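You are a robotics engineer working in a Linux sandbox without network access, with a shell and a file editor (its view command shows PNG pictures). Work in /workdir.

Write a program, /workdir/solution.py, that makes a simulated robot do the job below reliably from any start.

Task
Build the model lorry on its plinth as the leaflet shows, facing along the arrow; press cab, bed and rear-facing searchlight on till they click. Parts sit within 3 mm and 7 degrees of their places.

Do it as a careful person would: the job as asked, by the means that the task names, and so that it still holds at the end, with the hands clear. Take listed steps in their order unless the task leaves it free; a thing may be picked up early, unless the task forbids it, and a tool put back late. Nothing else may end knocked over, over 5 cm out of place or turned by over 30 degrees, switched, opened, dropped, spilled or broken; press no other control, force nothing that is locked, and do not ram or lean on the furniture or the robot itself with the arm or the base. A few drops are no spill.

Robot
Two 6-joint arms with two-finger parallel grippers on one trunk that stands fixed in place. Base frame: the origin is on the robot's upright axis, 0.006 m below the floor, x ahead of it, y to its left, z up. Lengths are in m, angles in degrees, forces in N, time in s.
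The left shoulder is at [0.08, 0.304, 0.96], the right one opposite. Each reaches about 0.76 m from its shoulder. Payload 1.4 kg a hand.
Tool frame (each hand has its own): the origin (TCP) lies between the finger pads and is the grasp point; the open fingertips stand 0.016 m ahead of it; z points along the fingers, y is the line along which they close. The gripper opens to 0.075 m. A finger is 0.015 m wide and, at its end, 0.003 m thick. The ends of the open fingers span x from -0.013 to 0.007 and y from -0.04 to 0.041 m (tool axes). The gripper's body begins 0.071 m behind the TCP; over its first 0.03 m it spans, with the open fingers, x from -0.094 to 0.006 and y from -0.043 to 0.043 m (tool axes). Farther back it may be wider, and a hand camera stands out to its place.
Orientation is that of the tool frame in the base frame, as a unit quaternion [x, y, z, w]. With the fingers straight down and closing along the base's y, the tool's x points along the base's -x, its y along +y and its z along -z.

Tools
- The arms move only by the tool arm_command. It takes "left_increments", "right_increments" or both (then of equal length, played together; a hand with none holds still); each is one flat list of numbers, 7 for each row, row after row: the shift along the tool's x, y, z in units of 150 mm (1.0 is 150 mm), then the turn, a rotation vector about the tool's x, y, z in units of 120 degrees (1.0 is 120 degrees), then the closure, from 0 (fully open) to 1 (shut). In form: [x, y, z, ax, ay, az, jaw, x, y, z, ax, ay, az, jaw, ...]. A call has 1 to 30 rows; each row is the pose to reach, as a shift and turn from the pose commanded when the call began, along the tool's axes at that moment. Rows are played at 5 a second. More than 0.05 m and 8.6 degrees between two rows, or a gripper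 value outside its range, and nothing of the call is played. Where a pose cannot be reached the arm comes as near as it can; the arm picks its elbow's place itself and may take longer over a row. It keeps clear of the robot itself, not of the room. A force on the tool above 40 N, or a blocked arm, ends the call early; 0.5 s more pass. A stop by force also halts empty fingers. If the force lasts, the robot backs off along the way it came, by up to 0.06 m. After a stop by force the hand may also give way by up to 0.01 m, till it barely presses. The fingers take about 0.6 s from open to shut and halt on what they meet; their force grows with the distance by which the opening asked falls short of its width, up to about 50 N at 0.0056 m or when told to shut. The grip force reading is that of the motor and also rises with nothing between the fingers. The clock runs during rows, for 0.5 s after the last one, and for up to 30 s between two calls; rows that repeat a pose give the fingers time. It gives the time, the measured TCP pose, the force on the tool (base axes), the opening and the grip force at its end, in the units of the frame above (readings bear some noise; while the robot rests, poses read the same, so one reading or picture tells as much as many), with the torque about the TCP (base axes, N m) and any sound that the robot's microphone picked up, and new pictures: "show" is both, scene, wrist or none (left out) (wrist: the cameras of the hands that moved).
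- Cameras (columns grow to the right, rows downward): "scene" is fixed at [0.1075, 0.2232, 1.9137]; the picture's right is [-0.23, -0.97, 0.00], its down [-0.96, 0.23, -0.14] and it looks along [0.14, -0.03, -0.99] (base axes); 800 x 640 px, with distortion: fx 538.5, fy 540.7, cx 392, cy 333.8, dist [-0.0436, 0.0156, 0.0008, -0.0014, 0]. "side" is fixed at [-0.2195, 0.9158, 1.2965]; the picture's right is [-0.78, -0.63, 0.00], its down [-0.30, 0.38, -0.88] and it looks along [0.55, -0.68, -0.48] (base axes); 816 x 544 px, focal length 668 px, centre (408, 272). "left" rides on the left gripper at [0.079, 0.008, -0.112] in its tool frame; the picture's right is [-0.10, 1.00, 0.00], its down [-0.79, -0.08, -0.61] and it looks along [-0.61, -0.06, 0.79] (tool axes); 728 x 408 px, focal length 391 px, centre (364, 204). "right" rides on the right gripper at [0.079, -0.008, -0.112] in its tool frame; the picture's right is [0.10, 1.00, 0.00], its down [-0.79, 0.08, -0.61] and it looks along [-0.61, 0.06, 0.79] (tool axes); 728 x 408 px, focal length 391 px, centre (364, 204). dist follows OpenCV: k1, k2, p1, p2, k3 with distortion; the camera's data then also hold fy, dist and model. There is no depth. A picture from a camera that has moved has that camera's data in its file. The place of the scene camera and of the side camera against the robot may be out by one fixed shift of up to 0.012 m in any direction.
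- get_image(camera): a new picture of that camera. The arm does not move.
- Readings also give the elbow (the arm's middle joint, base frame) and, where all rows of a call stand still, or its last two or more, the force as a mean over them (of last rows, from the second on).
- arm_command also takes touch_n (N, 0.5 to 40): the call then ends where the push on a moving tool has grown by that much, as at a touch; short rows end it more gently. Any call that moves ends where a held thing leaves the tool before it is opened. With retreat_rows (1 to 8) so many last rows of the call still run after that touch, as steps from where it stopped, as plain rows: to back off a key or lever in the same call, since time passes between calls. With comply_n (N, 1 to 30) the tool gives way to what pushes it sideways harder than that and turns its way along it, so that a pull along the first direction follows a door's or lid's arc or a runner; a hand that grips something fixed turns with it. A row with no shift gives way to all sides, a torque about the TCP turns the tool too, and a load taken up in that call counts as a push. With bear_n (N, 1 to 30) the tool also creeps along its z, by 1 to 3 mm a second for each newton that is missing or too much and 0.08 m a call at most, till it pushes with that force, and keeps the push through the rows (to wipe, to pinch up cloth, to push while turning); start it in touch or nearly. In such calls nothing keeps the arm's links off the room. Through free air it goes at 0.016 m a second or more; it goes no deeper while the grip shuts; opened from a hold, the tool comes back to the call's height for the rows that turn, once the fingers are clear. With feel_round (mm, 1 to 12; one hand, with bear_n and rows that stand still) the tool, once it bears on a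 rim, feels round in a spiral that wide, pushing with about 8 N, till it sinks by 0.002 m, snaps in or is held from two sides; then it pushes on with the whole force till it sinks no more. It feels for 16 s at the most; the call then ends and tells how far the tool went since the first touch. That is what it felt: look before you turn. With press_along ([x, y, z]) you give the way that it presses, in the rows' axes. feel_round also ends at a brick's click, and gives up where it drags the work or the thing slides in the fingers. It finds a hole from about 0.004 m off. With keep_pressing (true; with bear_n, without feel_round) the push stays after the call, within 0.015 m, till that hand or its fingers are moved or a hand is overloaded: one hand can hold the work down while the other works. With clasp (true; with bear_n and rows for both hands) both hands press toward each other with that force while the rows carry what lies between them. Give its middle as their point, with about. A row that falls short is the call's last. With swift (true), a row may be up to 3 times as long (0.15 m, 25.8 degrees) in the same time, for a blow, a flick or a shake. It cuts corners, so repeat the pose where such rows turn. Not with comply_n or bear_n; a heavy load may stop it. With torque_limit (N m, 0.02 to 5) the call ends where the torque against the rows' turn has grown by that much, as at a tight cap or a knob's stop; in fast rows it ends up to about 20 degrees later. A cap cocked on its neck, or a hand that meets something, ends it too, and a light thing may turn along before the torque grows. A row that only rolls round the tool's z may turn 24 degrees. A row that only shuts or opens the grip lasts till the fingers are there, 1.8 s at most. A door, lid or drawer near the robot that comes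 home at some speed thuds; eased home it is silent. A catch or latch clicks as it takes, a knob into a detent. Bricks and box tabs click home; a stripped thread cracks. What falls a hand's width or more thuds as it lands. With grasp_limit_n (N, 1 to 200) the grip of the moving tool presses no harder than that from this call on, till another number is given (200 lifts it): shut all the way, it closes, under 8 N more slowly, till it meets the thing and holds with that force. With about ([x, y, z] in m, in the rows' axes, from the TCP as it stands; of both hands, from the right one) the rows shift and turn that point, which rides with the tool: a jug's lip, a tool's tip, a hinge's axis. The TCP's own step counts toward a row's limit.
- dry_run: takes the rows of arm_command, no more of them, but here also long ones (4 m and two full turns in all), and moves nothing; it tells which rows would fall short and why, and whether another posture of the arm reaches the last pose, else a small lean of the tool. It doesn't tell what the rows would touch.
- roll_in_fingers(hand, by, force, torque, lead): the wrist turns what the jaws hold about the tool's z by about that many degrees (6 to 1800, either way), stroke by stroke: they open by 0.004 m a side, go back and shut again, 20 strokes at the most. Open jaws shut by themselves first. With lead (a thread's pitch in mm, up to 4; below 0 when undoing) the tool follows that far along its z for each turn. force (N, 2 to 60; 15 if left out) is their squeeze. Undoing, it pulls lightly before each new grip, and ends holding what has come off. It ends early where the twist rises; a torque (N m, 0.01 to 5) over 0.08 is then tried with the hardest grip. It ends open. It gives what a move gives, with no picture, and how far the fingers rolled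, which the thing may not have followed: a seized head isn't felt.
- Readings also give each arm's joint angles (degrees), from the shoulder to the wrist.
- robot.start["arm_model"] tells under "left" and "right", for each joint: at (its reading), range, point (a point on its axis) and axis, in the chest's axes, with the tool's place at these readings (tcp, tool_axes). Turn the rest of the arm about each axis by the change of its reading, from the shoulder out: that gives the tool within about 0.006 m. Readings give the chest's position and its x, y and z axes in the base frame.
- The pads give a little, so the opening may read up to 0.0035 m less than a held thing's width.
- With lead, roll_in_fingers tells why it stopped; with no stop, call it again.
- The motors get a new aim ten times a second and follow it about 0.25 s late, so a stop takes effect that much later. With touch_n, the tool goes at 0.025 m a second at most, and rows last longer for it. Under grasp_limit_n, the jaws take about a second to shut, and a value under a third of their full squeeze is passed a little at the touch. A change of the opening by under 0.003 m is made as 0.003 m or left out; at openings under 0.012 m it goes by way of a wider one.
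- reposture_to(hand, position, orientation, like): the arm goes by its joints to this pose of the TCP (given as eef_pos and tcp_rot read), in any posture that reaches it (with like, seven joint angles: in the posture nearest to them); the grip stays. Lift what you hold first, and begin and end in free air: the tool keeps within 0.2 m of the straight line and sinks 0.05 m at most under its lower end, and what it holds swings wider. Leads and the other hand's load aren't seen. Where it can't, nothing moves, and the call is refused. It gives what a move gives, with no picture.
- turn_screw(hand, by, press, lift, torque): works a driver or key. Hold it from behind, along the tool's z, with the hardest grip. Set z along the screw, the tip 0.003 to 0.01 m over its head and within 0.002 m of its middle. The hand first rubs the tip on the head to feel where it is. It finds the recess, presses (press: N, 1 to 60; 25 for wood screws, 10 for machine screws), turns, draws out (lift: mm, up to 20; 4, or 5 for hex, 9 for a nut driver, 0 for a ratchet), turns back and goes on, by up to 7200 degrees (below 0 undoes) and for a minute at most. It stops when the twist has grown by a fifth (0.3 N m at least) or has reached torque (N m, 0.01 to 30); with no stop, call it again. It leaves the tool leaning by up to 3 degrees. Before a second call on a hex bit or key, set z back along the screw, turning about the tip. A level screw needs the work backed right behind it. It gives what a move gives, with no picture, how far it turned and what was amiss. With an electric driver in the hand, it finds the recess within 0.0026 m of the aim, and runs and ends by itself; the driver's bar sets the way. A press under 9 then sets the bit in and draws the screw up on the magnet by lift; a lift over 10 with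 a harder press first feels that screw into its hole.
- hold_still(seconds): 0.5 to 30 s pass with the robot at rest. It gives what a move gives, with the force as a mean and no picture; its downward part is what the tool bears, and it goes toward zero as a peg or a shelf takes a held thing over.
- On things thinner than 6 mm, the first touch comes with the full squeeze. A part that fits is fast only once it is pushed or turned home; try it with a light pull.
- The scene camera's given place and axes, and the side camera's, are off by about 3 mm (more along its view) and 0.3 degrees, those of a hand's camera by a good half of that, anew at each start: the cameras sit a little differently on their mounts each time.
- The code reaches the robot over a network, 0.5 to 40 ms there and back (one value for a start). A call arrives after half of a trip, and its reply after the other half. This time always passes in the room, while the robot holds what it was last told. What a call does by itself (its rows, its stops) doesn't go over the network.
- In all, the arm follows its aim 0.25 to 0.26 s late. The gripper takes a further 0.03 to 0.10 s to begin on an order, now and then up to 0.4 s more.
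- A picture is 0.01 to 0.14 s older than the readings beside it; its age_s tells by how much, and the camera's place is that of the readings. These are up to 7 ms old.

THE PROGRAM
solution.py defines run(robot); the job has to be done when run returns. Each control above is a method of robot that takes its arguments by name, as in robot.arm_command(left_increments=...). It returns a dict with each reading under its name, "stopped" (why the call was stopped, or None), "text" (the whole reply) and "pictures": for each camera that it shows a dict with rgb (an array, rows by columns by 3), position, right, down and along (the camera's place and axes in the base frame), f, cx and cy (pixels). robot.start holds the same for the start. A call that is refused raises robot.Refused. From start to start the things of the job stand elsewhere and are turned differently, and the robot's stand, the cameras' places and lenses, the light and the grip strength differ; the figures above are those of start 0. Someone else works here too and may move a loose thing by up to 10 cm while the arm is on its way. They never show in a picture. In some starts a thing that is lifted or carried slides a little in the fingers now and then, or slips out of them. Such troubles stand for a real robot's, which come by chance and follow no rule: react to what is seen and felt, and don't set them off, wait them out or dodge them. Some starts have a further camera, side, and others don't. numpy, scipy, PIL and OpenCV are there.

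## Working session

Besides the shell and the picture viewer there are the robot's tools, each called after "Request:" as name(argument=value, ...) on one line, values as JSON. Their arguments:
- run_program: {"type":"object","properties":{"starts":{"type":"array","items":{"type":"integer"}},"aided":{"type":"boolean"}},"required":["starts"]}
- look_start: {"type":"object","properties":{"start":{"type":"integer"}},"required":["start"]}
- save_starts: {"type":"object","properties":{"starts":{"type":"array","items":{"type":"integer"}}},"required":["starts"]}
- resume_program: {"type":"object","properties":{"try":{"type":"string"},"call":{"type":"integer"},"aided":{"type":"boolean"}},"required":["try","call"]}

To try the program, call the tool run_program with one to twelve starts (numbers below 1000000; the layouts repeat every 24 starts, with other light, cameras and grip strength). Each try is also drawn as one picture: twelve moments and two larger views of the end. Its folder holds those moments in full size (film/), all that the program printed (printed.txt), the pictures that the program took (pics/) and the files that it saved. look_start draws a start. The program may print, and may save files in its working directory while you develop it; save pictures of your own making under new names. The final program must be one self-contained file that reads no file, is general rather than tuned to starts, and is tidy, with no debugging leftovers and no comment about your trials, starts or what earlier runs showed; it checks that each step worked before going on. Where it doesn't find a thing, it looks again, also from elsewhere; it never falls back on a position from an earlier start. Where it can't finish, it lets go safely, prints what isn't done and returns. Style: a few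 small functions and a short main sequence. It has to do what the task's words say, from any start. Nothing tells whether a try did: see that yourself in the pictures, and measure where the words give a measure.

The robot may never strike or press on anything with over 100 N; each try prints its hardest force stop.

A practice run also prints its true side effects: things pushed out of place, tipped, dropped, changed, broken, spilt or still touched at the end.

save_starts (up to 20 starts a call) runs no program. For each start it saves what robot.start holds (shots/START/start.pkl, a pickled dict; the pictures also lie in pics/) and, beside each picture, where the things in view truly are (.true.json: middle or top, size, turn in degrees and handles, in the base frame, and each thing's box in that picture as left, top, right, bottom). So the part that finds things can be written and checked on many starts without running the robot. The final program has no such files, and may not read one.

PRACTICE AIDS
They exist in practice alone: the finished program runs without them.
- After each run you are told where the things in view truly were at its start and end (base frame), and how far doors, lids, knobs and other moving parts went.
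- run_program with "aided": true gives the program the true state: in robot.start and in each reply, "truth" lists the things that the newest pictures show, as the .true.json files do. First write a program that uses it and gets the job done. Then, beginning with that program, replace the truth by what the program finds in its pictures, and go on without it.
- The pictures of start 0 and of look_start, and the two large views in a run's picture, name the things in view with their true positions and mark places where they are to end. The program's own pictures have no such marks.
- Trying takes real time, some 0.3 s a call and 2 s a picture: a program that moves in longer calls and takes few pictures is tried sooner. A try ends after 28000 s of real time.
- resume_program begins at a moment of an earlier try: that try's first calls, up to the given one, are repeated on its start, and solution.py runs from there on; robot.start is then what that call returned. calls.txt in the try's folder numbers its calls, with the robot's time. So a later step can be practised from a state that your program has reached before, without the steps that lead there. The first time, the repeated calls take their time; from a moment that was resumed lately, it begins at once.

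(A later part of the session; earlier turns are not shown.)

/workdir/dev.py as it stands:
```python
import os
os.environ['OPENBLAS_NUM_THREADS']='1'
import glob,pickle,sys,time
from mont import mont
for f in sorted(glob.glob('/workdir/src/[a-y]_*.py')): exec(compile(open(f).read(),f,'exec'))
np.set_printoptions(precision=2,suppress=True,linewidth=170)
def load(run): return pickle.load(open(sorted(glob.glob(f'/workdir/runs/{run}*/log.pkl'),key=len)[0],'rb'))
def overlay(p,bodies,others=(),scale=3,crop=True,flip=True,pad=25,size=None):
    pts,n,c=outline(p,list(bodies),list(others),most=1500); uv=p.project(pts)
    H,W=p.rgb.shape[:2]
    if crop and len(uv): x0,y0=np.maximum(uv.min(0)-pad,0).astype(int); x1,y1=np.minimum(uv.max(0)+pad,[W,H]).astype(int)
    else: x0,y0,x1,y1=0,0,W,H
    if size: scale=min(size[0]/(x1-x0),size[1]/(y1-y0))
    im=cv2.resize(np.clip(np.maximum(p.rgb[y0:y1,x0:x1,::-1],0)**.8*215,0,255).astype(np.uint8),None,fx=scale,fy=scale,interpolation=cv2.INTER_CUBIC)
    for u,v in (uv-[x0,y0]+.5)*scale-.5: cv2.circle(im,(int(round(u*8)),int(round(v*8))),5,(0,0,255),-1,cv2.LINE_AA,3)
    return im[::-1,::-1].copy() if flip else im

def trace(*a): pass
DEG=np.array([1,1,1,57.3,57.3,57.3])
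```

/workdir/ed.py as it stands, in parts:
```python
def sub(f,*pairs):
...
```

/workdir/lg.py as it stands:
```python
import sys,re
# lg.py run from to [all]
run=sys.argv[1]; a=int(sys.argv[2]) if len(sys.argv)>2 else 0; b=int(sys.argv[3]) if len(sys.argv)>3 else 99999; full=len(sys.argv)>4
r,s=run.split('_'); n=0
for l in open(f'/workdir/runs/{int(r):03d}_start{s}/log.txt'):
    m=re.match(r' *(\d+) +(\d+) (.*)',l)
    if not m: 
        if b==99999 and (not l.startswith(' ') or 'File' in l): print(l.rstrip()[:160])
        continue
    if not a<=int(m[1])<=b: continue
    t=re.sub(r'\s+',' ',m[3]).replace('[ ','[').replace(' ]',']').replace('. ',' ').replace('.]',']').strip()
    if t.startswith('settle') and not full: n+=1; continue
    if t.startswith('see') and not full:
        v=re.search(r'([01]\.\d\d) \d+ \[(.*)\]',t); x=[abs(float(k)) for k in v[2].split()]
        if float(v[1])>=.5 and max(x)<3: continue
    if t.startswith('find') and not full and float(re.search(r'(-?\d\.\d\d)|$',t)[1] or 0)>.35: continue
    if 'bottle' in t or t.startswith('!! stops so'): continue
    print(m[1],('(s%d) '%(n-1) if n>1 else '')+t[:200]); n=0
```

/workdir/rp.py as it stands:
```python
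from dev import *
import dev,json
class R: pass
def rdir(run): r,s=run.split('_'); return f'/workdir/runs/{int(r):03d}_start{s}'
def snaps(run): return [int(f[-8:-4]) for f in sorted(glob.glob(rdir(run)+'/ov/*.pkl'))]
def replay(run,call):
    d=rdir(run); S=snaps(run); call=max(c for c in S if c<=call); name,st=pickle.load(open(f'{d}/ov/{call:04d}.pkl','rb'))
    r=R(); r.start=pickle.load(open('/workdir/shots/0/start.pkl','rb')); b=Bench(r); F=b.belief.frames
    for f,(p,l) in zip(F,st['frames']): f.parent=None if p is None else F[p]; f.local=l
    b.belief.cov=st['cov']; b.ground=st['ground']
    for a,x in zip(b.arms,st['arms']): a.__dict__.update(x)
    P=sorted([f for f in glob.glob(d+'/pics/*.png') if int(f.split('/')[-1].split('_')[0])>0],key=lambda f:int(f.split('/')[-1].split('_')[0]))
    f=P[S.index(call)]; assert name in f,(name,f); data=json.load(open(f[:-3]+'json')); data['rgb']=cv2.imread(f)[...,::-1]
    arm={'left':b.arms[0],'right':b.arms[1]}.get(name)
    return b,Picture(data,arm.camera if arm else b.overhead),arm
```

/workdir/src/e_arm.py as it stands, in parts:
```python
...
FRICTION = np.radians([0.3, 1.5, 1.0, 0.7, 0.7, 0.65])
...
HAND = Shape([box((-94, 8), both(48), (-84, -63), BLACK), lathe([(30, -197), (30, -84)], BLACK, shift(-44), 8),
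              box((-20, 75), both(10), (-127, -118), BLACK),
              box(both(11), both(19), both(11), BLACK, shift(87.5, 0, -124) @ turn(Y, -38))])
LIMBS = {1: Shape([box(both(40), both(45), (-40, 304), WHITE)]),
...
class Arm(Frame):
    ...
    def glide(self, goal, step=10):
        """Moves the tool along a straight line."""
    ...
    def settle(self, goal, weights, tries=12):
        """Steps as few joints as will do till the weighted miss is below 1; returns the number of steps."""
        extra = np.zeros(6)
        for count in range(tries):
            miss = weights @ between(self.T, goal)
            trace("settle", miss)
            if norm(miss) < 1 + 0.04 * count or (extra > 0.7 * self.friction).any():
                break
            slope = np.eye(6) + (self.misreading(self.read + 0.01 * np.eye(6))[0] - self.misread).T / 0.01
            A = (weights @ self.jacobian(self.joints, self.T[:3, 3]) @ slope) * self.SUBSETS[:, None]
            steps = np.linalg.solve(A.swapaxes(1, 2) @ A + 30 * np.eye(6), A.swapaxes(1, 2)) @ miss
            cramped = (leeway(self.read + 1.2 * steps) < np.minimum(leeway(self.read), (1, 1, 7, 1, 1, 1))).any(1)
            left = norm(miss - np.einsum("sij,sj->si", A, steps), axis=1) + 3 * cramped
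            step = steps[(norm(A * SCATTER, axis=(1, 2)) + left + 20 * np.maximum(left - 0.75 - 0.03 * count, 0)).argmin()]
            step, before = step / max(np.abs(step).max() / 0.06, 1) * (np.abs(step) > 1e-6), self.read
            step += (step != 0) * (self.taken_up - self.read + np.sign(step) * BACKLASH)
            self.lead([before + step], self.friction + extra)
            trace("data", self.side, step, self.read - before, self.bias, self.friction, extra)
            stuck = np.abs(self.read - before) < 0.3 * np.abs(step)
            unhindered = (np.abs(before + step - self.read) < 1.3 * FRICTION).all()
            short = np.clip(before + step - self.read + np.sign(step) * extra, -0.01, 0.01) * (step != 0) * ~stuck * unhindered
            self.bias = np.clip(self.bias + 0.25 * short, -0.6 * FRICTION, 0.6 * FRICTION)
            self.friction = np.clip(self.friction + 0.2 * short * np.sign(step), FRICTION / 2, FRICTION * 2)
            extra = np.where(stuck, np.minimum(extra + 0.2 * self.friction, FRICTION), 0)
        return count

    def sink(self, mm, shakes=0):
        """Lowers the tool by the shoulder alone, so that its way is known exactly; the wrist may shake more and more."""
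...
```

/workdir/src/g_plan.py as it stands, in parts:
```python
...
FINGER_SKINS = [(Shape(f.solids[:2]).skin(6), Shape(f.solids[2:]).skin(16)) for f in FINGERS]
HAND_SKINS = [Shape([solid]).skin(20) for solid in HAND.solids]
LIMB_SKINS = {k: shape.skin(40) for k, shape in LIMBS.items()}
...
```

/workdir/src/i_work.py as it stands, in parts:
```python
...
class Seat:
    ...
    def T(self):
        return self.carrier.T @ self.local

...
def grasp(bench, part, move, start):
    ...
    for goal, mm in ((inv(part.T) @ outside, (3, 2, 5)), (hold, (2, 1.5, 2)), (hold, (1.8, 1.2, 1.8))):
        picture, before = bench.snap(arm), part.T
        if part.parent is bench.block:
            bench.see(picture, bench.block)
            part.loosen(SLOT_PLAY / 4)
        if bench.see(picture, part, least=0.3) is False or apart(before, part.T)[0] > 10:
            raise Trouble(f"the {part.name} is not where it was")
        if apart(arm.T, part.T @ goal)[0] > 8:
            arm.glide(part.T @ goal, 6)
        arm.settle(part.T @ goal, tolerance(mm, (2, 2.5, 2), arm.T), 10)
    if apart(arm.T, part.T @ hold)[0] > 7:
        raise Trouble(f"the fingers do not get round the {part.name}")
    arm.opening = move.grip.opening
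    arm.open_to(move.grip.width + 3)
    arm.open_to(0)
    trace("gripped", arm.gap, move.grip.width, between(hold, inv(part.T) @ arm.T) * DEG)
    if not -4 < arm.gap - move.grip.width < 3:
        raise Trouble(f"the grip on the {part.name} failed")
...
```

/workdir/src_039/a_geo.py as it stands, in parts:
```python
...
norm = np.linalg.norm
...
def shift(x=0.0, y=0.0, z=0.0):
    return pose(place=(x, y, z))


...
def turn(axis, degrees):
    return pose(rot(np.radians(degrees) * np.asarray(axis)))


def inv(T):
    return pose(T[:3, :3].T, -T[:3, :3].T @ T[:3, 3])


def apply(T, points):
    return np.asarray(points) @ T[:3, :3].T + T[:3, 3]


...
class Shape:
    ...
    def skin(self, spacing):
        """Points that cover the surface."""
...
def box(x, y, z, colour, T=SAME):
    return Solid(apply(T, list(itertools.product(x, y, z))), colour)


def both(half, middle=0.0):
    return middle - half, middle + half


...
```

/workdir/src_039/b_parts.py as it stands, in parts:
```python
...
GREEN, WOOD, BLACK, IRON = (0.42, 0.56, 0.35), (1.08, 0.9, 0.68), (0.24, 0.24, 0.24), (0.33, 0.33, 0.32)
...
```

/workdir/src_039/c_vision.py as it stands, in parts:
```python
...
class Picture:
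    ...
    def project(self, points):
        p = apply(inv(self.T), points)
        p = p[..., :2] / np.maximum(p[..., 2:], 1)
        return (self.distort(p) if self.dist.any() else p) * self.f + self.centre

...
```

```bash
cd /workdir && cat > /tmp/x.py <<'E'
from rp import *
np.set_printoptions(suppress=True,precision=1,linewidth=190)
C=shift(87.5, 0, -124) @ turn(Y, -38)
for c in (366,403):
  b,p,arm=replay('43_2401',c)
  bed=b['bed']; P=apply(inv(arm.T@C)@bed.T,bed.shape.skin(3))
  d=norm(np.maximum(np.abs(P)-(11,19,11),0),axis=1)
  print(c,arm.side,'lens in box frame',(inv(C)@arm.camera.local)[:3,3])
  for k in np.argsort(d)[:60:5]: print('  ',P[k],d[k].round(1))
# pictures of the other hand
o=[]
S=snaps('43_2401')
for c in S:
    try: b,p,arm=replay('43_2401',c)
    except Exception as e: continue
    if not arm: continue
    other=b.other(arm); pt=apply(other.T@C,np.zeros((1,3))); q=apply(inv(p.T),pt)[0]
    if 50<q[2]<330:
        uv=p.project(pt)[0]
        if 60<uv[0]<660 and 50<uv[1]<360:
            o.append((q[2],c)); 
print(sorted(o)[:20])
E
python3 - < /tmp/x.py
```

```text
366 right lens in box frame [ 1.2 -9.7 13.6]
   [13.4 -1.9 11.2] 2.4
   [13.8  1.5  8.2] 2.8
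   [14.3  5.6  3.4] 3.3
   [14.7  6.6  0.7] 3.7
   [13.1  2.1 14.6] 4.1
   [15.5  4.2 10.6] 4.5
   [15.8  5.   8. ] 4.8
   [16.4 -1.9 11.6] 5.4
   [16.7  7.7  0.2] 5.7
   [17.3  0.7  3.8] 6.3
   [15.9  2.4 15.9] 7.0
   [18.5  4.2 -6.6] 7.5
403 left lens in box frame [ 1.5  8.5 15.8]
   [13.5  1.9  8.6] 2.5
   [13.5  4.8 -2.7] 2.5
   [13.6  0.4  5.2] 2.6
   [13.7  3.3 -6.2] 2.7
   [13.7 -1.4  2.4] 2.7
   [ 13.8   2.2 -11. ] 2.8
   [ 13.6   7.9 -14.1] 4.0
   [15.5  7.6 -9.5] 4.5
   [16.5  4.   3.9] 5.5
   [16.7 -2.7  7.8] 5.7
   [16.7  0.9 -5.6] 5.7
   [16.6 -4.1 13.1] 6.0
[(np.float64(189.76785690806213), 655), (np.float64(205.58155896407686), 632), (np.float64(205.9738594261672), 640), (np.float64(206.27623008720687), 636), (np.float64(208.70445876024104), 644), (np.float64(209.2062594414907), 626), (np.float64(210.09686927631105), 619), (np.float64(210.6070735386683), 185), (np.float64(210.8605132166443), 188), (np.float64(211.5828521196231), 179), (np.float64(227.52895438782787), 291), (np.float64(227.58596465389547), 283), (np.float64(227.64920310715485), 288), (np.float64(230.0545798144188), 295), (np.float64(238.228617998447), 88), (np.float64(238.42463735702046), 91), (np.float64(238.47460760495466), 94), (np.float64(238.77821067403352), 97), (np.float64(239.2414112336063), 83), (np.float64(260.57040092918834), 921)]
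```

```bash
cd /workdir && cat > /tmp/x.py <<'E'
from rp import *
np.set_printoptions(suppress=True,precision=2,linewidth=190)
for d in sorted(glob.glob('runs/043_*')+glob.glob('runs/040_*')):
    M=pickle.load(open(d+'/data.pkl','rb'))
    for s in ('left','right'):
        F=np.degrees([m[6] for m in M if isinstance(m[0],int) and m[1]==s]); B=np.degrees([m[5] for m in M if isinstance(m[0],int) and m[1]==s])
        print(d[5:].ljust(16),s[0],np.median(F,0),F.max(0),np.median(B,0))
E
python3 - < /tmp/x.py; grep -h "TROUBLE" runs/03[3-9]*/log.txt runs/04*/log.txt | cut -c11- | sort | uniq -c | sort -rn | head -40
```

```text
040_start1046    l [0.38 1.63 0.85 0.71 0.8  0.77] [0.57 1.65 1.   0.88 0.97 0.86] [-0.03 -0.17 -0.22  0.1  -0.01 -0.01]
040_start1046    r [0.38 1.5  0.98 0.85 0.91 0.67] [0.53 1.5  1.07 1.07 1.08 0.85] [ 0.06 -0.25 -0.18 -0.21  0.    0.03]
040_start133     l [0.46 1.52 0.86 0.72 0.91 0.64] [0.53 1.79 1.08 0.87 1.14 0.74] [ 0.02 -0.26 -0.11 -0.18  0.07 -0.03]
040_start133     r [0.42 1.5  1.26 1.12 1.05 0.81] [0.53 1.55 1.43 1.4  1.14 0.93] [ 0.02 -0.25  0.07 -0.08 -0.    0.03]
040_start14      l [0.49 1.42 0.91 0.57 0.79 0.73] [0.54 1.6  1.   0.74 0.88 0.8 ] [-0.02 -0.27 -0.03 -0.02  0.02 -0.11]
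040_start14      r [0.45 1.54 0.95 0.92 0.86 0.73] [0.46 1.54 1.02 1.1  0.9  0.8 ] [-0.01 -0.09 -0.12 -0.13 -0.18 -0.08]
040_start27      l [0.49 1.59 1.   0.8  1.04 0.77] [0.51 1.85 1.08 0.96 1.21 0.83] [ 0.06 -0.16 -0.11 -0.12  0.07  0.  ]
040_start27      r [0.49 1.5  0.97 0.8  0.97 0.85] [0.58 1.56 1.17 1.12 1.14 0.95] [ 0.01 -0.17 -0.15 -0.11 -0.06 -0.02]
040_start3       l [0.54 1.77 0.84 0.67 0.9  0.74] [0.6  1.89 1.21 0.82 1.03 0.99] [-0.05 -0.46 -0.09 -0.18  0.1  -0.  ]
040_start3       r [0.5  1.5  1.03 1.15 0.97 0.95] [0.6  1.55 1.1  1.4  1.13 1.  ] [ 0.03 -0.17 -0.15 -0.2   0.    0.08]
040_start51      l [0.49 1.58 0.91 0.67 0.87 0.74] [0.6  1.78 1.53 1.21 1.08 0.85] [ 0.   -0.22 -0.15 -0.14 -0.01  0.03]
040_start51      r [0.45 1.51 1.   0.8  1.01 0.91] [0.49 1.61 1.06 1.38 1.13 0.98] [ 0.1  -0.24 -0.15 -0.06 -0.17  0.11]
040_start600006  l [0.36 1.27 1.   0.8  0.93 0.63] [0.42 1.61 1.08 0.88 0.98 0.69] [-0.1   0.01 -0.11  0.    0.04 -0.09]
040_start600006  r [0.45 1.49 0.74 0.7  0.83 0.9 ] [0.54 1.71 1.   1.07 1.   0.97] [ 0.04 -0.27 -0.09 -0.06 -0.    0.06]
040_start634     l [0.39 1.55 0.92 0.77 0.88 0.71] [0.49 1.67 1.05 0.91 1.02 0.85] [-0.02 -0.19 -0.05 -0.2   0.07  0.04]
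040_start634     r [0.31 1.5  0.93 1.15 0.78 0.7 ] [0.34 1.54 1.03 1.27 0.85 0.83] [ 0.   -0.25 -0.15 -0.06  0.   -0.02]
043_start133     l [0.52 1.62 0.98 0.7  0.98 0.65] [0.6  1.71 1.11 0.9  1.19 0.72] [-0.02 -0.31 -0.11 -0.18  0.08 -0.06]
043_start133     r [0.43 1.5  0.99 1.1  1.25 0.79] [0.53 1.56 1.19 1.33 1.4  0.99] [-0.   -0.25 -0.15 -0.14 -0.09  0.01]
043_start2401    l [0.49 1.52 1.07 0.74 0.99 0.7 ] [0.56 1.81 1.94 1.4  1.4  0.97] [ 0.06 -0.   -0.06  0.    0.01  0.05]
043_start2401    r [0.36 1.51 0.95 0.89 0.83 0.85] [0.45 1.69 1.13 1.23 1.1  0.97] [ 0.07 -0.24 -0.26  0.   -0.01  0.  ]
043_start2404    l [0.39 1.61 0.73 0.92 0.96 0.74] [0.51 1.71 1.54 1.25 1.31 0.91] [ 0.03 -0.11 -0.08  0.    0.08 -0.06]
043_start2404    r [0.49 1.5  0.8  0.69 0.9  0.75] [0.56 1.68 1.   0.93 1.21 0.98] [ 0.02 -0.31  0.1  -0.06 -0.03 -0.01]
043_start2407    l [0.36 1.43 0.83 0.63 0.92 0.64] [0.36 1.5  1.   0.7  0.94 0.7 ] [ 0.07 -0.09 -0.07 -0.12 -0.03 -0.05]
043_start2407    r [0.4  1.52 0.94 0.8  0.97 0.8 ] [0.53 1.59 1.   1.08 1.13 0.89] [ 0.   -0.21 -0.07 -0.18  0.04  0.  ]
043_start2410    l [0.41 1.55 0.95 0.73 0.93 0.71] [0.47 1.72 1.   0.91 1.1  0.79] [ 0.01 -0.23 -0.15 -0.01 -0.04  0.01]
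043_start2410    r [0.32 1.61 0.93 1.06 0.9  0.76] [0.4  1.61 1.01 1.3  1.09 0.87] [ 0.01 -0.11 -0.41 -0.24 -0.1  -0.02]
043_start2413    l [0.54 1.5  0.73 0.7  0.87 0.65] [0.59 1.63 1.06 1.04 1.13 0.74] [ 0.   -0.25 -0.05 -0.17 -0.    0.09]
043_start2413    r [0.4  1.5  1.   1.04 1.03 0.77] [0.56 1.58 1.3  1.34 1.17 0.87] [ 0.06 -0.25 -0.15 -0.01 -0.1   0.  ]
043_start2414    l [0.44 1.57 0.83 0.67 0.82 0.75] [0.54 1.65 1.   0.85 0.97 0.86] [ 0.05 -0.29 -0.07  0.    0.07  0.04]
043_start2414    r [0.39 1.55 0.81 0.8  0.75 0.71] [0.42 1.55 1.09 1.14 0.91 0.74] [ 0.03 -0.19 -0.15 -0.21 -0.14  0.03]
043_start2415    l [0.33 1.53 1.   0.8  0.73 0.7 ] [0.33 1.56 1.   0.82 0.73 0.72] [-0.04 -0.21 -0.15 -0.12 -0.03  0.03]
043_start2415    r [0.49 1.5  0.73 0.84 1.12 0.67] [0.6  1.55 1.   1.04 1.38 0.81] [ 0.   -0.22 -0.12 -0.07 -0.17 -0.  ]
043_start2416    l [0.35 1.26 0.98 0.78 0.97 0.64] [0.36 1.61 1.03 0.97 0.98 0.65] [-0.06 -0.12 -0.15 -0.09  0.05 -0.03]
043_start2416    r [0.43 1.53 1.   0.76 0.84 0.69] [0.46 1.6  1.37 0.99 1.2  0.85] [-0.06 -0.24  0.37 -0.16 -0.11  0.  ]
043_start2419    l [0.33 1.5  0.93 1.   0.72 0.72] [0.36 1.5  1.   1.04 0.9  0.76] [ 0.04 -0.25 -0.24 -0.38  0.02  0.01]
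043_start2419    r [0.41 1.5  0.84 0.53 0.9  0.93] [0.47 1.69 1.   1.02 1.37 1.14] [ 0.06 -0.25 -0.07 -0.08 -0.04  0.12]
043_start2420    l [0.47 1.44 0.98 0.67 0.87 0.65] [0.52 1.54 1.07 0.76 0.98 0.71] [ 0.   -0.27 -0.25 -0.1  -0.02  0.  ]
043_start2420    r [0.38 1.5  1.   0.95 0.91 0.86] [0.43 1.73 1.14 1.38 1.02 1.01] [ 0.07 -0.25 -0.15 -0.14 -0.15  0.03]
043_start51      l [0.43 1.49 0.68 0.69 0.85 0.71] [0.5  1.6  1.17 0.97 0.93 0.79] [ 0.   -0.27  0.06 -0.11 -0.05 -0.08]
043_start51      r [0.42 1.57 1.09 0.98 1.14 0.82] [0.56 1.57 1.2  1.4  1.27 0.91] [ 0.   -0.16 -0.27 -0.02 -0.15  0.  ]
     26 TROUBLE the right arm would not get there
     23 TROUBLE the left arm would not get there
     10 TROUBLE no way to bring the chassis to its place
      9 TROUBLE no way to bring the axle to its place
      6 TROUBLE the side board is not where it was
      6 TROUBLE the held thing left the tool
      5 TROUBLE the axle is not where it was
      3 TROUBLE the fingers do not get round the side board
      3 TROUBLE the fingers do not get round the searchlight
      2 TROUBLE the right arm was stopped: stopped in row 6 (right hand): the held thing left the tool; the commanded pose is now the measured one
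      2 TROUBLE the radiator is not where it was
      2 TROUBLE the fingers do not get round the cab
      2 TROUBLE no way to bring the cab to its place
      2 TROUBLE no better place for the slotted block
      1 TROUBLE the tail board is not where it was
      1 TROUBLE the slotted block is not where it was
      1 TROUBLE the right arm was stopped: stopped in row 7 (right hand): the held thing left the tool; the commanded pose is now the measured one
      1 TROUBLE the right arm was stopped: stopped in row 10 (right hand): the held thing left the tool; the commanded pose is now the measured one
      1 TROUBLE the left arm was stopped: stopped in row 19 (left hand): the held thing left the tool; the commanded pose is now the measured one
      1 TROUBLE the grip on the axle failed
      1 TROUBLE the fingers do not get round the bed
      1 TROUBLE the fingers do not get round the axle
      1 TROUBLE the cab is not where it was
      1 TROUBLE the cab does not go in
      1 TROUBLE the bonnet is not where it was
      1 TROUBLE no way to bring the spare wheel to its place
      1 TROUBLE no way to bring the side board to its place
      1 TROUBLE no hand gets at the slotted block
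```

```bash
cd /workdir && cp -r src src_043 && cat > /tmp/x.py <<'E'
from ed import *
sub('e_','box(both(11), both(19), both(11), BLACK, shift(87.5, 0, -124)','box(both(12.5), both(19), both(11), BLACK, shift(87.5, 0, -124)',
'''        """Steps as few joints as will do till the weighted miss is below 1; returns the number of steps."""
        extra = np.zeros(6)
''','''        """Steps as few joints as will do till the weighted miss is below 1; returns the number of steps.

        What the steps tell of the joints' friction is kept only if nothing held the tool off its goal.
        """
        extra, known = np.zeros(6), (self.bias, self.friction)
''',
'''            extra = np.where(stuck, np.minimum(extra + 0.2 * self.friction, FRICTION), 0)
''','''            extra = np.where(stuck, np.minimum(extra + 0.2 * self.friction, FRICTION), 0)
        if norm(miss) > 3:
            self.bias, self.friction = known
''')
sub('g_','HAND_SKINS = [Shape([solid]).skin(20) for solid in HAND.solids]','HAND_SKINS = [Shape([solid]).skin(spacing) for solid, spacing in zip(HAND.solids, (15, 20, 12, 7))]')
sub('i_','            arm.glide(part.T @ goal, 6)\n','            arm.glide(shift(0, 0, 2.5) @ part.T @ goal, 6)\n')
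E
python3 - < /tmp/x.py; python3 build.py; python3 -c "
from dev import *
print([len(s) for s in HAND_SKINS],[len(Shape([s]).skin(20)) for s in HAND.solids],[(len(a),len(b)) for a,b in FINGER_SKINS])"; grep -n "def skin" -A16 src/a_geo.py; python3 lg.py 43_2404 177 372 | cut -c1-180 | head -70
```

```text
2321 lines
[114, 62, 41, 84] [70, 62, 12, 10] [(110, 48), (110, 48)]
134:    def skin(self, spacing):
135-        """Points that cover the surface."""
136-        points = []
137-        for solid in self.solids:
138-            for a, b, c in solid.points[ConvexHull(solid.points).simplices]:
139-                n = int(max(norm(b - a), norm(c - a), norm(c - b)) / spacing) + 1
140-                points += [a + ((b - a) * i + (c - a) * k) / n for i in range(n + 1) for k in range(n + 1 - i)]
141-        points = np.array(points)
142-        points, kept = points[np.argsort(-norm(points - self.hull.centre, axis=1))], []
143-        while len(points):
144-            kept.append(points[0])
145-            points = points[norm(points - points[0], axis=1) > 0.8 * spacing]
146-        return np.array(kept)
147-
148-
149-def box(x, y, z, colour, T=SAME):
150-    return Solid(apply(T, list(itertools.product(x, y, z))), colour)
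177 PLACED axle [[True, True], [True, True]] lorry False [0.4 0.3 -0 0 0.5 0.1]
184 PLAN axle 18.9 [('l', 12, 41)]
196 (s6) see l axle 0.72 295 [3.3 0.2 0.3 0.1 0.1 0]
204 (s6) gripped 0.0 12 [0.3 -0.5 2 -0.5 -0.7 -0.7]
204 TROUBLE the grip on the axle failed
217 gone axle -0.17
221 TROUBLE no way to bring the axle to its place
236 TROUBLE no way to bring the axle to its place
251 PLAN axle 43.1 [('l', 12, 44)]
255 see l axle 0.75 334 [1.2 -3.5 -1.8 0 0.1 -0.2]
264 (s6) doubted
264 see l axle 0.76 405 [-9.5 -0.2 1.8 0 0.1 0.1]
270 (s3) gripped 10.8 12 [-1.6 0.1 1 0.2 0.8 -0.7]
272 doubted
272 see l axle 0.85 288 [4.2 1.3 -1.8 0.5 -0.2 0.4]
327 (s41) hover [-0.3 -0.8 7.4 -0.5 0.4 0.3]
330 sunk [-3.5 1.9 2.4 0.3 1.6 -0.1]
331 shaken [-3.5 1.7 2.5 0.4 2 -0.1]
333 LOWERED axle 0 [-2.1 0.9 2.7 1 2 -0.6]
360 (s20) hover [-0 -1.3 5.9 -0.2 0.5 0.1]
361 sunk [0.8 0.6 1.6 0.3 0.3 0.1]
362 shaken [-0.1 -0.6 0.1 -0.1 0.6 0]
364 LOWERED axle 1 [-0.1 -0.7 0.3 -0.2 0.6 0.1]
370 PLACED axle [[True, True], [True, True]] lorry False [1.1 -0.7 0.2 -0.1 0.5 -0]
```

Request:
run_program(starts=[2401,2419,3000,3001,3002,3003,3004,3005,3006,3007,3008,3009])

```text
start 2401: the program ran to its end; ended at 1736 s after 1572 calls; force stops 0; side effects: none; picture: runs/044_start2401/film.png
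truly, at the start (base frame, m): wheel axle middle [0.447, 0.292, 0.77], turned -84.0 degrees; wheel axle middle [0.526, 0.418, 0.77], turned 82.0 degrees; wheel axle middle [0.536, 0.543, 0.77], turned -153.0 degrees; lorry chassis middle [0.283, 0.43, 0.766], turned -75.0 degrees; model radiator middle [0.258, 0.067, 0.769], turned 108.0 degrees; lorry bonnet middle [0.363, 0.044, 0.767], turned -103.0 degrees; spare wheel middle [0.555, 0.157, 0.756], turned 174.0 degrees; side board middle [0.56, -0.186, 0.771], turned -89.0 degrees; side board middle [0.596, -0.185, 0.771], turned -89.0 degrees; tail board middle [0.632, -0.184, 0.771], turned -89.0 degrees; lorry cab middle [0.433, -0.193, 0.773], turned -6.0 degrees; lorry bed middle [0.3, -0.131, 0.774], turned 69.0 degrees; searchlight middle [0.459, -0.293, 0.767], turned -76.0 degrees; slotted block middle [0.596, -0.185, 0.757], turned -89.0 degrees
truly, at the end (base frame, m): wheel axle middle [0.447, 0.168, 0.784], turned -86.0 degrees; wheel axle middle [0.46, 0.004, 0.784], turned 94.0 degrees; wheel axle middle [0.456, 0.052, 0.784], turned 94.0 degrees; lorry chassis middle [0.452, 0.095, 0.796], turned -86.0 degrees; model radiator middle [0.444, 0.198, 0.824], turned -86.0 degrees; lorry bonnet middle [0.447, 0.164, 0.822], turned -86.0 degrees; spare wheel middle [0.458, 0.012, 0.827], turned 154.0 degrees; side board middle [0.497, 0.036, 0.834], turned -86.0 degrees; side board middle [0.417, 0.03, 0.834], turned -86.0 degrees; tail board middle [0.461, -0.023, 0.834], turned 4.0 degrees; lorry cab middle [0.45, 0.119, 0.837], turned -87.0 degrees; lorry bed middle [0.457, 0.03, 0.829], turned -86.0 degrees; searchlight middle [0.456, 0.052, 0.866], turned -86.0 degrees
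The lorry is built.

start 2419: the program ran to its end; ended at 530 s after 359 calls; force stops 0; side effects: none; picture: runs/044_start2419/film.png
truly, at the start (base frame, m): wheel axle middle [0.639, -0.016, 0.759], turned -96.0 degrees; wheel axle middle [0.458, 0.056, 0.759], turned -95.0 degrees; wheel axle middle [0.623, 0.158, 0.759], turned -26.0 degrees; lorry chassis middle [0.462, 0.261, 0.755], turned -119.0 degrees; model radiator middle [0.566, -0.327, 0.758], turned -94.0 degrees; lorry bonnet middle [0.277, -0.555, 0.756], turned -22.0 degrees; spare wheel middle [0.367, -0.075, 0.745], turned 84.0 degrees; side board middle [0.489, -0.412, 0.76], turned -125.0 degrees; side board middle [0.518, -0.432, 0.76], turned -125.0 degrees; tail board middle [0.548, -0.453, 0.76], turned -125.0 degrees; lorry cab middle [0.47, -0.572, 0.762], turned -120.0 degrees; lorry bed middle [0.364, -0.413, 0.763], turned 32.0 degrees; searchlight middle [0.374, -0.241, 0.756], turned -5.0 degrees; slotted block middle [0.518, -0.432, 0.746], turned -125.0 degrees
truly, at the end (base frame, m): wheel axle middle [0.781, 0.012, 0.759], turned 137.0 degrees; wheel axle middle [0.458, 0.056, 0.759], turned -95.0 degrees; wheel axle middle [0.623, 0.158, 0.759], turned -26.0 degrees; lorry chassis middle [0.462, 0.261, 0.755], turned -119.0 degrees; model radiator middle [0.566, -0.327, 0.758], turned -94.0 degrees; lorry bonnet middle [0.277, -0.555, 0.756], turned -22.0 degrees; spare wheel middle [0.367, -0.075, 0.745], turned 84.0 degrees; side board middle [0.489, -0.412, 0.76], turned -125.0 degrees; side board middle [0.518, -0.432, 0.76], turned -125.0 degrees; tail board middle [0.548, -0.453, 0.76], turned -125.0 degrees; lorry cab middle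 [0.47, -0.572, 0.762], turned -120.0 degrees; lorry bed middle [0.364, -0.413, 0.763], turned 32.0 degrees; searchlight middle [0.374, -0.241, 0.756], turned -5.0 degrees
Setback: the axle is not where it was
Setback: the grip on the axle failed
Setback: no way to bring the axle to its place
Setback: no way to bring the axle to its place
Setback: no way to bring the axle to its place
Setback: no way to bring the axle to its place
Setback: no way to bring the axle to its place
Setback: no way to bring the axle to its place
Setback: no way to bring the axle to its place
Setback: no way to bring the axle to its place
Not done: axle, axle, axle, chassis, bonnet, radiator, cab, bed, spare wheel, side board, side board, tail board, searchlight

start 3000: the program ran to its end; ended at 1508 s after 1402 calls; force stops 0; side effects: none; picture: runs/044_start3000/film.png
truly, at the start (base frame, m): wheel axle middle [0.264, 0.182, 0.759], turned 6.0 degrees; wheel axle middle [0.452, 0.456, 0.759], turned 127.0 degrees; wheel axle middle [0.452, 0.626, 0.759], turned 0.0 degrees; lorry chassis middle [0.252, 0.461, 0.756], turned -75.0 degrees; model radiator middle [0.577, 0.03, 0.758], turned 88.0 degrees; lorry bonnet middle [0.455, -0.31, 0.756], turned 100.0 degrees; spare wheel middle [0.113, 0.498, 0.745], turned -135.0 degrees; side board middle [0.532, -0.09, 0.76], turned -100.0 degrees; side board middle [0.568, -0.096, 0.76], turned -100.0 degrees; tail board middle [0.603, -0.103, 0.76], turned -100.0 degrees; lorry cab middle [0.363, -0.182, 0.762], turned 162.0 degrees; lorry bed middle [0.358, 0.019, 0.764], turned 142.0 degrees; searchlight middle [0.545, -0.25, 0.756], turned -56.0 degrees; leaflet middle [0.689, 0.324, 0.871], turned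 -75.0 degrees; slotted block middle [0.568, -0.096, 0.747], turned -100.0 degrees
truly, at the end (base frame, m): wheel axle middle [0.396, 0.277, 0.773], turned 104.0 degrees; wheel axle middle [0.436, 0.118, 0.773], turned 104.0 degrees; wheel axle middle [0.425, 0.164, 0.774], turned -76.0 degrees; lorry chassis middle [0.414, 0.207, 0.785], turned -76.0 degrees; model radiator middle [0.388, 0.306, 0.813], turned -76.0 degrees; lorry bonnet middle [0.396, 0.274, 0.811], turned -76.0 degrees; spare wheel middle [0.434, 0.125, 0.817], turned 73.0 degrees; side board middle [0.468, 0.156, 0.824], turned -76.0 degrees; side board middle [0.39, 0.136, 0.824], turned -76.0 degrees; tail board middle [0.443, 0.092, 0.824], turned -166.0 degrees; lorry cab middle [0.408, 0.229, 0.827], turned -75.0 degrees; lorry bed middle [0.43, 0.143, 0.819], turned -76.0 degrees; searchlight middle [0.424, 0.164, 0.856], turned -75.0 degrees
The lorry is built.

start 3001: the program ran to its end; ended at 1545 s after 1432 calls; force stops 0; side effects: none; picture: runs/044_start3001/film.png
truly, at the start (base frame, m): wheel axle middle [0.405, 0.188, 0.756], turned -84.0 degrees; wheel axle middle [0.484, 0.314, 0.756], turned 82.0 degrees; wheel axle middle [0.494, 0.439, 0.756], turned -153.0 degrees; lorry chassis middle [0.24, 0.326, 0.753], turned -75.0 degrees; model radiator middle [0.216, -0.036, 0.755], turned 108.0 degrees; lorry bonnet middle [0.32, -0.06, 0.753], turned -103.0 degrees; spare wheel middle [0.512, 0.053, 0.742], turned 174.0 degrees; side board middle [0.517, -0.289, 0.757], turned -89.0 degrees; side board middle [0.553, -0.289, 0.757], turned -89.0 degrees; tail board middle [0.589, -0.288, 0.757], turned -89.0 degrees; lorry cab middle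 [0.39, -0.296, 0.759], turned -6.0 degrees; lorry bed middle [0.258, -0.234, 0.76], turned 69.0 degrees; searchlight middle [0.417, -0.396, 0.753], turned -76.0 degrees; slotted block middle [0.553, -0.289, 0.744], turned -89.0 degrees; leaflet middle [0.705, -0.041, 0.868], turned -84.0 degrees
truly, at the end (base frame, m): wheel axle middle [0.405, 0.065, 0.77], turned -86.0 degrees; wheel axle middle [0.417, -0.098, 0.771], turned 94.0 degrees; wheel axle middle [0.414, -0.05, 0.771], turned -86.0 degrees; lorry chassis middle [0.41, -0.006, 0.782], turned -85.0 degrees; model radiator middle [0.402, 0.096, 0.81], turned -85.0 degrees; lorry bonnet middle [0.404, 0.063, 0.808], turned -85.0 degrees; spare wheel middle [0.417, -0.089, 0.814], turned 167.0 degrees; side board middle [0.455, -0.066, 0.821], turned -86.0 degrees; side board middle [0.375, -0.072, 0.821], turned -86.0 degrees; tail board middle [0.419, -0.125, 0.821], turned 4.0 degrees; lorry cab middle [0.408, 0.017, 0.824], turned -86.0 degrees; lorry bed middle [0.415, -0.072, 0.816], turned -86.0 degrees; searchlight middle [0.414, -0.05, 0.853], turned -86.0 degrees
The lorry is built.

start 3002: the program ran to its end; ended at 1611 s after 1490 calls; force stops 0; side effects: none; picture: runs/044_start3002/film.png
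truly, at the start (base frame, m): wheel axle middle [0.561, 0.188, 0.752], turned 67.0 degrees; wheel axle middle [0.48, 0.278, 0.752], turned -98.0 degrees; wheel axle middle [0.475, 0.385, 0.752], turned -166.0 degrees; lorry chassis middle [0.329, 0.327, 0.749], turned -84.0 degrees; model radiator middle [0.454, -0.306, 0.751], turned 28.0 degrees; lorry bonnet middle [0.37, -0.345, 0.749], turned -14.0 degrees; spare wheel middle [0.585, 0.279, 0.738], turned 75.0 degrees; side board middle [0.528, -0.266, 0.753], turned -75.0 degrees; side board middle [0.563, -0.256, 0.753], turned -75.0 degrees; tail board middle [0.597, -0.247, 0.753], turned -75.0 degrees; lorry cab middle [0.586, -0.449, 0.755], turned 123.0 degrees; lorry bed middle [0.359, -0.064, 0.756], turned 74.0 degrees; searchlight middle [0.341, -0.244, 0.749], turned 135.0 degrees; slotted block middle [0.563, -0.256, 0.74], turned -75.0 degrees
truly, at the end (base frame, m): wheel axle middle [0.51, 0.111, 0.766], turned 94.0 degrees; wheel axle middle [0.52, -0.052, 0.766], turned -86.0 degrees; wheel axle middle [0.517, -0.004, 0.766], turned 94.0 degrees; lorry chassis middle [0.514, 0.04, 0.778], turned -86.0 degrees; model radiator middle [0.507, 0.142, 0.806], turned -86.0 degrees; lorry bonnet middle [0.509, 0.109, 0.804], turned -86.0 degrees; spare wheel middle [0.519, -0.044, 0.81], turned 26.0 degrees; side board middle [0.477, -0.026, 0.817], turned 94.0 degrees; side board middle [0.557, -0.02, 0.817], turned 94.0 degrees; tail board middle [0.521, -0.079, 0.817], turned 4.0 degrees; lorry cab middle [0.512, 0.063, 0.82], turned -86.0 degrees; lorry bed middle [0.518, -0.025, 0.812], turned -86.0 degrees; searchlight middle [0.516, -0.004, 0.849], turned -87.0 degrees
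Setback: the axle is not where it was
The lorry is built.

start 3003: the program ran to its end; ended at 1712 s after 1660 calls; force stops 0; side effects: none; picture: runs/044_start3003/film.png
truly, at the start (base frame, m): wheel axle middle [0.381, 0.343, 0.767], turned 99.0 degrees; wheel axle middle [0.668, 0.094, 0.767], turned -158.0 degrees; wheel axle middle [0.57, 0.462, 0.767], turned -90.0 degrees; lorry chassis middle [0.385, 0.178, 0.764], turned 86.0 degrees; model radiator middle [0.529, -0.324, 0.766], turned -79.0 degrees; lorry bonnet middle [0.426, -0.007, 0.764], turned -122.0 degrees; spare wheel middle [0.562, 0.344, 0.753], turned 117.0 degrees; side board middle [0.693, -0.208, 0.768], turned -66.0 degrees; side board middle [0.726, -0.193, 0.768], turned -66.0 degrees; tail board middle [0.759, -0.179, 0.768], turned -66.0 degrees; lorry cab middle [0.454, -0.444, 0.77], turned -85.0 degrees; lorry bed middle [0.384, -0.271, 0.771], turned 92.0 degrees; searchlight middle [0.718, -0.37, 0.764], turned -21.0 degrees
truly, at the end (base frame, m): wheel axle middle [0.558, -0.075, 0.781], turned 95.0 degrees; wheel axle middle [0.544, 0.088, 0.781], turned -85.0 degrees; wheel axle middle [0.553, -0.028, 0.781], turned -85.0 degrees; lorry chassis middle [0.55, 0.017, 0.793], turned -85.0 degrees; model radiator middle [0.541, 0.119, 0.821], turned -85.0 degrees; lorry bonnet middle [0.543, 0.086, 0.819], turned -85.0 degrees; spare wheel middle [0.556, -0.067, 0.825], turned 86.0 degrees; side board middle [0.595, -0.043, 0.832], turned -85.0 degrees; side board middle [0.515, -0.05, 0.832], turned -85.0 degrees; tail board middle [0.56, -0.102, 0.832], turned 5.0 degrees; lorry cab middle [0.548, 0.04, 0.835], turned -85.0 degrees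; lorry bed middle [0.555, -0.048, 0.827], turned -85.0 degrees; searchlight middle [0.553, -0.027, 0.863], turned -86.0 degrees
The lorry is built.

start 3004: the program ran to its end; ended at 833 s after 604 calls; force stops 0; side effects: none; picture: runs/044_start3004/film.png
truly, at the start (base frame, m): wheel axle middle [0.392, -0.114, 0.766], turned -122.0 degrees; wheel axle middle [0.751, 0.241, 0.766], turned 173.0 degrees; wheel axle middle [0.618, 0.121, 0.766], turned 24.0 degrees; lorry chassis middle [0.536, 0.345, 0.763], turned -84.0 degrees; model radiator middle [0.416, -0.482, 0.765], turned 94.0 degrees; lorry bonnet middle [0.637, -0.17, 0.763], turned -136.0 degrees; spare wheel middle [0.485, 0.128, 0.752], turned -151.0 degrees; side board middle [0.505, -0.342, 0.767], turned -90.0 degrees; side board middle [0.541, -0.342, 0.767], turned -90.0 degrees; tail board middle [0.577, -0.343, 0.767], turned -90.0 degrees; lorry cab middle [0.52, -0.471, 0.769], turned 157.0 degrees; lorry bed middle [0.399, -0.26, 0.77], turned -65.0 degrees; searchlight middle [0.295, -0.419, 0.763], turned -113.0 degrees; slotted block middle [0.541, -0.342, 0.754], turned -90.0 degrees
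truly, at the end (base frame, m): wheel axle middle [0.532, -0.166, 0.78], turned -101.0 degrees; wheel axle middle [0.856, 0.238, 0.767], turned -3.0 degrees; wheel axle middle [0.565, -0.006, 0.781], turned 79.0 degrees; lorry chassis middle [0.536, 0.345, 0.763], turned -84.0 degrees; model radiator middle [0.416, -0.482, 0.765], turned 94.0 degrees; lorry bonnet middle [0.637, -0.17, 0.763], turned -136.0 degrees; spare wheel middle [0.485, 0.128, 0.752], turned -151.0 degrees; side board middle [0.505, -0.342, 0.767], turned -90.0 degrees; side board middle [0.541, -0.342, 0.767], turned -90.0 degrees; tail board middle [0.577, -0.343, 0.767], turned -90.0 degrees; lorry cab middle [0.52, -0.471, 0.769], turned 157.0 degrees; lorry bed middle [0.399, -0.26, 0.77], turned -65.0 degrees; searchlight middle [0.295, -0.419, 0.763], turned -113.0 degrees
Setback: the axle is not where it was
Setback: the axle is not where it was
Setback: no way to bring the axle to its place
Setback: no way to bring the axle to its place
Setback: no way to bring the axle to its place
Setback: no way to bring the axle to its place
Setback: no way to bring the axle to its place
Setback: no way to bring the axle to its place
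Setback: no way to bring the axle to its place
Setback: no way to bring the axle to its place
Not done: axle, chassis, bonnet, radiator, cab, bed, spare wheel, side board, side board, tail board, searchlight

start 3005: the program ran to its end; ended at 1315 s after 1192 calls; force stops 0; side effects: none; picture: runs/044_start3005/film.png
truly, at the start (base frame, m): wheel axle middle [0.72, 0.293, 0.761], turned 92.0 degrees; wheel axle middle [0.504, 0.047, 0.761], turned -106.0 degrees; wheel axle middle [0.618, 0.209, 0.761], turned -118.0 degrees; lorry chassis middle [0.36, 0.235, 0.758], turned -94.0 degrees; model radiator middle [0.358, -0.504, 0.76], turned -179.0 degrees; lorry bonnet middle [0.246, -0.486, 0.758], turned -147.0 degrees; spare wheel middle [0.374, -0.008, 0.747], turned -132.0 degrees; side board middle [0.441, -0.426, 0.762], turned -77.0 degrees; side board middle [0.476, -0.418, 0.762], turned -77.0 degrees; tail board middle [0.512, -0.409, 0.762], turned -77.0 degrees; lorry cab middle [0.36, -0.335, 0.764], turned 134.0 degrees; lorry bed middle [0.318, -0.197, 0.765], turned -99.0 degrees; searchlight middle [0.558, -0.266, 0.758], turned 66.0 degrees; slotted block middle [0.476, -0.418, 0.749], turned -77.0 degrees
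truly, at the end (base frame, m): wheel axle middle [0.46, -0.16, 0.775], turned 79.0 degrees; wheel axle middle [0.481, -0.046, 0.775], turned 79.0 degrees; wheel axle middle [0.451, -0.208, 0.775], turned -101.0 degrees; lorry chassis middle [0.468, -0.116, 0.787], turned -100.0 degrees; model radiator middle [0.486, -0.015, 0.815], turned -101.0 degrees; lorry bonnet middle [0.48, -0.048, 0.813], turned -100.0 degrees; spare wheel middle [0.452, -0.199, 0.819], turned -162.0 degrees; side board middle [0.417, -0.171, 0.826], turned 80.0 degrees; side board middle [0.495, -0.186, 0.826], turned 80.0 degrees; tail board middle [0.446, -0.234, 0.826], turned -10.0 degrees; lorry cab middle [0.472, -0.093, 0.828], turned -100.0 degrees; lorry bed middle [0.456, -0.181, 0.821], turned -100.0 degrees; searchlight middle [0.46, -0.16, 0.857], turned -100.0 degrees
The lorry is built.

start 3006: the program ran to its end; ended at 1712 s after 1570 calls; force stops 0; side effects: none; picture: runs/044_start3006/film.png
truly, at the start (base frame, m): wheel axle middle [0.425, 0.297, 0.768], turned -167.0 degrees; wheel axle middle [0.525, 0.339, 0.768], turned -178.0 degrees; wheel axle middle [0.503, 0.553, 0.768], turned 25.0 degrees; lorry chassis middle [0.258, 0.356, 0.764], turned -84.0 degrees; model radiator middle [0.455, -0.369, 0.767], turned 50.0 degrees; lorry bonnet middle [0.375, -0.393, 0.765], turned -178.0 degrees; spare wheel middle [0.337, 0.044, 0.754], turned 66.0 degrees; side board middle [0.607, -0.167, 0.769], turned -86.0 degrees; side board middle [0.643, -0.164, 0.769], turned -86.0 degrees; tail board middle [0.679, -0.162, 0.769], turned -86.0 degrees; lorry cab middle [0.43, -0.253, 0.771], turned 99.0 degrees; lorry bed middle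 [0.304, -0.267, 0.772], turned 31.0 degrees; searchlight middle [0.571, -0.273, 0.765], turned 13.0 degrees
truly, at the end (base frame, m): wheel axle middle [0.438, 0.129, 0.782], turned -85.0 degrees; wheel axle middle [0.452, -0.035, 0.782], turned 95.0 degrees; wheel axle middle [0.448, 0.013, 0.782], turned -85.0 degrees; lorry chassis middle [0.444, 0.057, 0.793], turned -85.0 degrees; model radiator middle [0.435, 0.159, 0.822], turned -86.0 degrees; lorry bonnet middle [0.438, 0.125, 0.82], turned -85.0 degrees; spare wheel middle [0.45, -0.027, 0.825], turned 59.0 degrees; side board middle [0.488, -0.003, 0.832], turned -85.0 degrees; side board middle [0.409, -0.01, 0.832], turned -86.0 degrees; tail board middle [0.453, -0.063, 0.832], turned -175.0 degrees; lorry cab middle [0.442, 0.08, 0.835], turned -85.0 degrees; lorry bed middle [0.449, -0.009, 0.827], turned -85.0 degrees; searchlight middle [0.447, 0.013, 0.864], turned -85.0 degrees
The lorry is built.

start 3007: the program ran to its end; ended at 1533 s after 1421 calls; force stops 0; side effects: none; picture: runs/044_start3007/film.png
truly, at the start (base frame, m): wheel axle middle [0.309, 0.032, 0.762], turned -143.0 degrees; wheel axle middle [0.504, 0.312, 0.762], turned 126.0 degrees; wheel axle middle [0.484, 0.212, 0.762], turned -74.0 degrees; lorry chassis middle [0.319, 0.26, 0.759], turned -93.0 degrees; model radiator middle [0.465, -0.287, 0.761], turned 166.0 degrees; lorry bonnet middle [0.58, -0.373, 0.759], turned 70.0 degrees; spare wheel middle [0.237, -0.092, 0.748], turned -178.0 degrees; side board middle [0.364, -0.418, 0.763], turned -79.0 degrees; side board middle [0.4, -0.411, 0.763], turned -79.0 degrees; tail board middle [0.435, -0.404, 0.763], turned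 -79.0 degrees; lorry cab middle [0.301, -0.537, 0.765], turned -174.0 degrees; lorry bed middle [0.196, -0.467, 0.766], turned 94.0 degrees; searchlight middle [0.292, -0.162, 0.759], turned -8.0 degrees; slotted block middle [0.4, -0.411, 0.75], turned -79.0 degrees
truly, at the end (base frame, m): wheel axle middle [0.445, -0.024, 0.776], turned 83.0 degrees; wheel axle middle [0.431, -0.139, 0.776], turned 83.0 degrees; wheel axle middle [0.426, -0.186, 0.776], turned -96.0 degrees; lorry chassis middle [0.436, -0.095, 0.788], turned -97.0 degrees; model radiator middle [0.448, 0.007, 0.816], turned -97.0 degrees; lorry bonnet middle [0.445, -0.026, 0.814], turned 83.0 degrees; spare wheel middle [0.426, -0.179, 0.819], turned 63.0 degrees; side board middle [0.389, -0.153, 0.826], turned 83.0 degrees; side board middle [0.469, -0.162, 0.826], turned 83.0 degrees; tail board middle [0.422, -0.213, 0.826], turned -7.0 degrees; lorry cab middle [0.439, -0.071, 0.829], turned -97.0 degrees; lorry bed middle [0.429, -0.16, 0.821], turned -97.0 degrees; searchlight middle [0.431, -0.138, 0.858], turned -97.0 degrees
Setback: the left arm was stopped: stopped in row 5 (left hand): the held thing left the tool; the commanded pose is now the measured one
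The lorry is built.

start 3008: the program ran to its end; ended at 1510 s after 1396 calls; force stops 0; side effects: none; picture: runs/044_start3008/film.png
truly, at the start (base frame, m): wheel axle middle [0.557, 0.187, 0.757], turned -159.0 degrees; wheel axle middle [0.58, 0.316, 0.757], turned -102.0 degrees; wheel axle middle [0.631, 0.379, 0.757], turned 77.0 degrees; lorry chassis middle [0.366, 0.301, 0.753], turned -93.0 degrees; model radiator middle [0.549, -0.097, 0.756], turned 102.0 degrees; lorry bonnet middle [0.274, -0.109, 0.754], turned 35.0 degrees; spare wheel middle [0.311, 0.076, 0.743], turned 2.0 degrees; side board middle [0.428, -0.235, 0.758], turned -82.0 degrees; side board middle [0.464, -0.23, 0.758], turned -82.0 degrees; tail board middle [0.5, -0.225, 0.758], turned -82.0 degrees; lorry cab middle [0.209, -0.427, 0.759], turned 90.0 degrees; lorry bed middle [0.299, -0.276, 0.761], turned 10.0 degrees; searchlight middle [0.517, -0.373, 0.753], turned -150.0 degrees; slotted block middle [0.464, -0.23, 0.744], turned -82.0 degrees
truly, at the end (base frame, m): wheel axle middle [0.475, 0.077, 0.771], turned -99.0 degrees; wheel axle middle [0.449, -0.086, 0.771], turned -99.0 degrees; wheel axle middle [0.457, -0.038, 0.771], turned 81.0 degrees; lorry chassis middle [0.464, 0.006, 0.782], turned -99.0 degrees; model radiator middle [0.479, 0.107, 0.811], turned -99.0 degrees; lorry bonnet middle [0.474, 0.075, 0.809], turned 81.0 degrees; spare wheel middle [0.451, -0.077, 0.814], turned -20.0 degrees; side board middle [0.415, -0.05, 0.821], turned -99.0 degrees; side board middle [0.494, -0.062, 0.821], turned -99.0 degrees; tail board middle [0.446, -0.113, 0.821], turned 171.0 degrees; lorry cab middle [0.467,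 0.029, 0.824], turned -98.0 degrees; lorry bed middle [0.454, -0.059, 0.816], turned -99.0 degrees; searchlight middle [0.457, -0.038, 0.853], turned -98.0 degrees
The lorry is built.

start 3009: the program ran to its end; ended at 1918 s after 1765 calls; force stops 0; side effects: none; picture: runs/044_start3009/film.png
truly, at the start (base frame, m): wheel axle middle [0.583, 0.246, 0.768], turned -160.0 degrees; wheel axle middle [0.391, 0.049, 0.768], turned -171.0 degrees; wheel axle middle [0.674, 0.378, 0.768], turned 7.0 degrees; lorry chassis middle [0.411, 0.404, 0.764], turned -92.0 degrees; model radiator middle [0.398, -0.055, 0.767], turned -119.0 degrees; lorry bonnet middle [0.301, -0.044, 0.765], turned -39.0 degrees; spare wheel middle [0.643, 0.09, 0.754], turned 30.0 degrees; side board middle [0.547, -0.321, 0.769], turned -71.0 degrees; side board middle [0.581, -0.309, 0.769], turned -71.0 degrees; tail board middle [0.615, -0.298, 0.769], turned -71.0 degrees; lorry cab middle [0.359, -0.372, 0.77], turned -82.0 degrees; lorry bed middle [0.346, -0.176, 0.772], turned 86.0 degrees; searchlight middle [0.494, -0.203, 0.765], turned -15.0 degrees; slotted block middle [0.581, -0.309, 0.755], turned -71.0 degrees
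truly, at the end (base frame, m): wheel axle middle [0.504, -0.104, 0.782], turned -101.0 degrees; wheel axle middle [0.535, 0.057, 0.782], turned -101.0 degrees; wheel axle middle [0.513, -0.057, 0.782], turned -101.0 degrees; lorry chassis middle [0.521, -0.014, 0.793], turned -101.0 degrees; model radiator middle [0.54, 0.087, 0.822], turned -101.0 degrees; lorry bonnet middle [0.534, 0.054, 0.82], turned 78.0 degrees; spare wheel middle [0.505, -0.095, 0.825], turned -8.0 degrees; side board middle [0.47, -0.068, 0.832], turned 79.0 degrees; side board middle [0.548, -0.083, 0.832], turned 79.0 degrees; tail board middle [0.497, -0.131, 0.832], turned -11.0 degrees; lorry cab middle [0.525, 0.01, 0.835], turned -101.0 degrees; lorry bed middle [0.508, -0.078, 0.827], turned -101.0 degrees; searchlight middle [0.512, -0.057, 0.863], turned -97.0 degrees
Setback: the spare wheel is not where it was
Setback: the spare wheel is not where it was
Setback: the grip on the radiator failed
Setback: the grip on the searchlight failed
The lorry is built.
```

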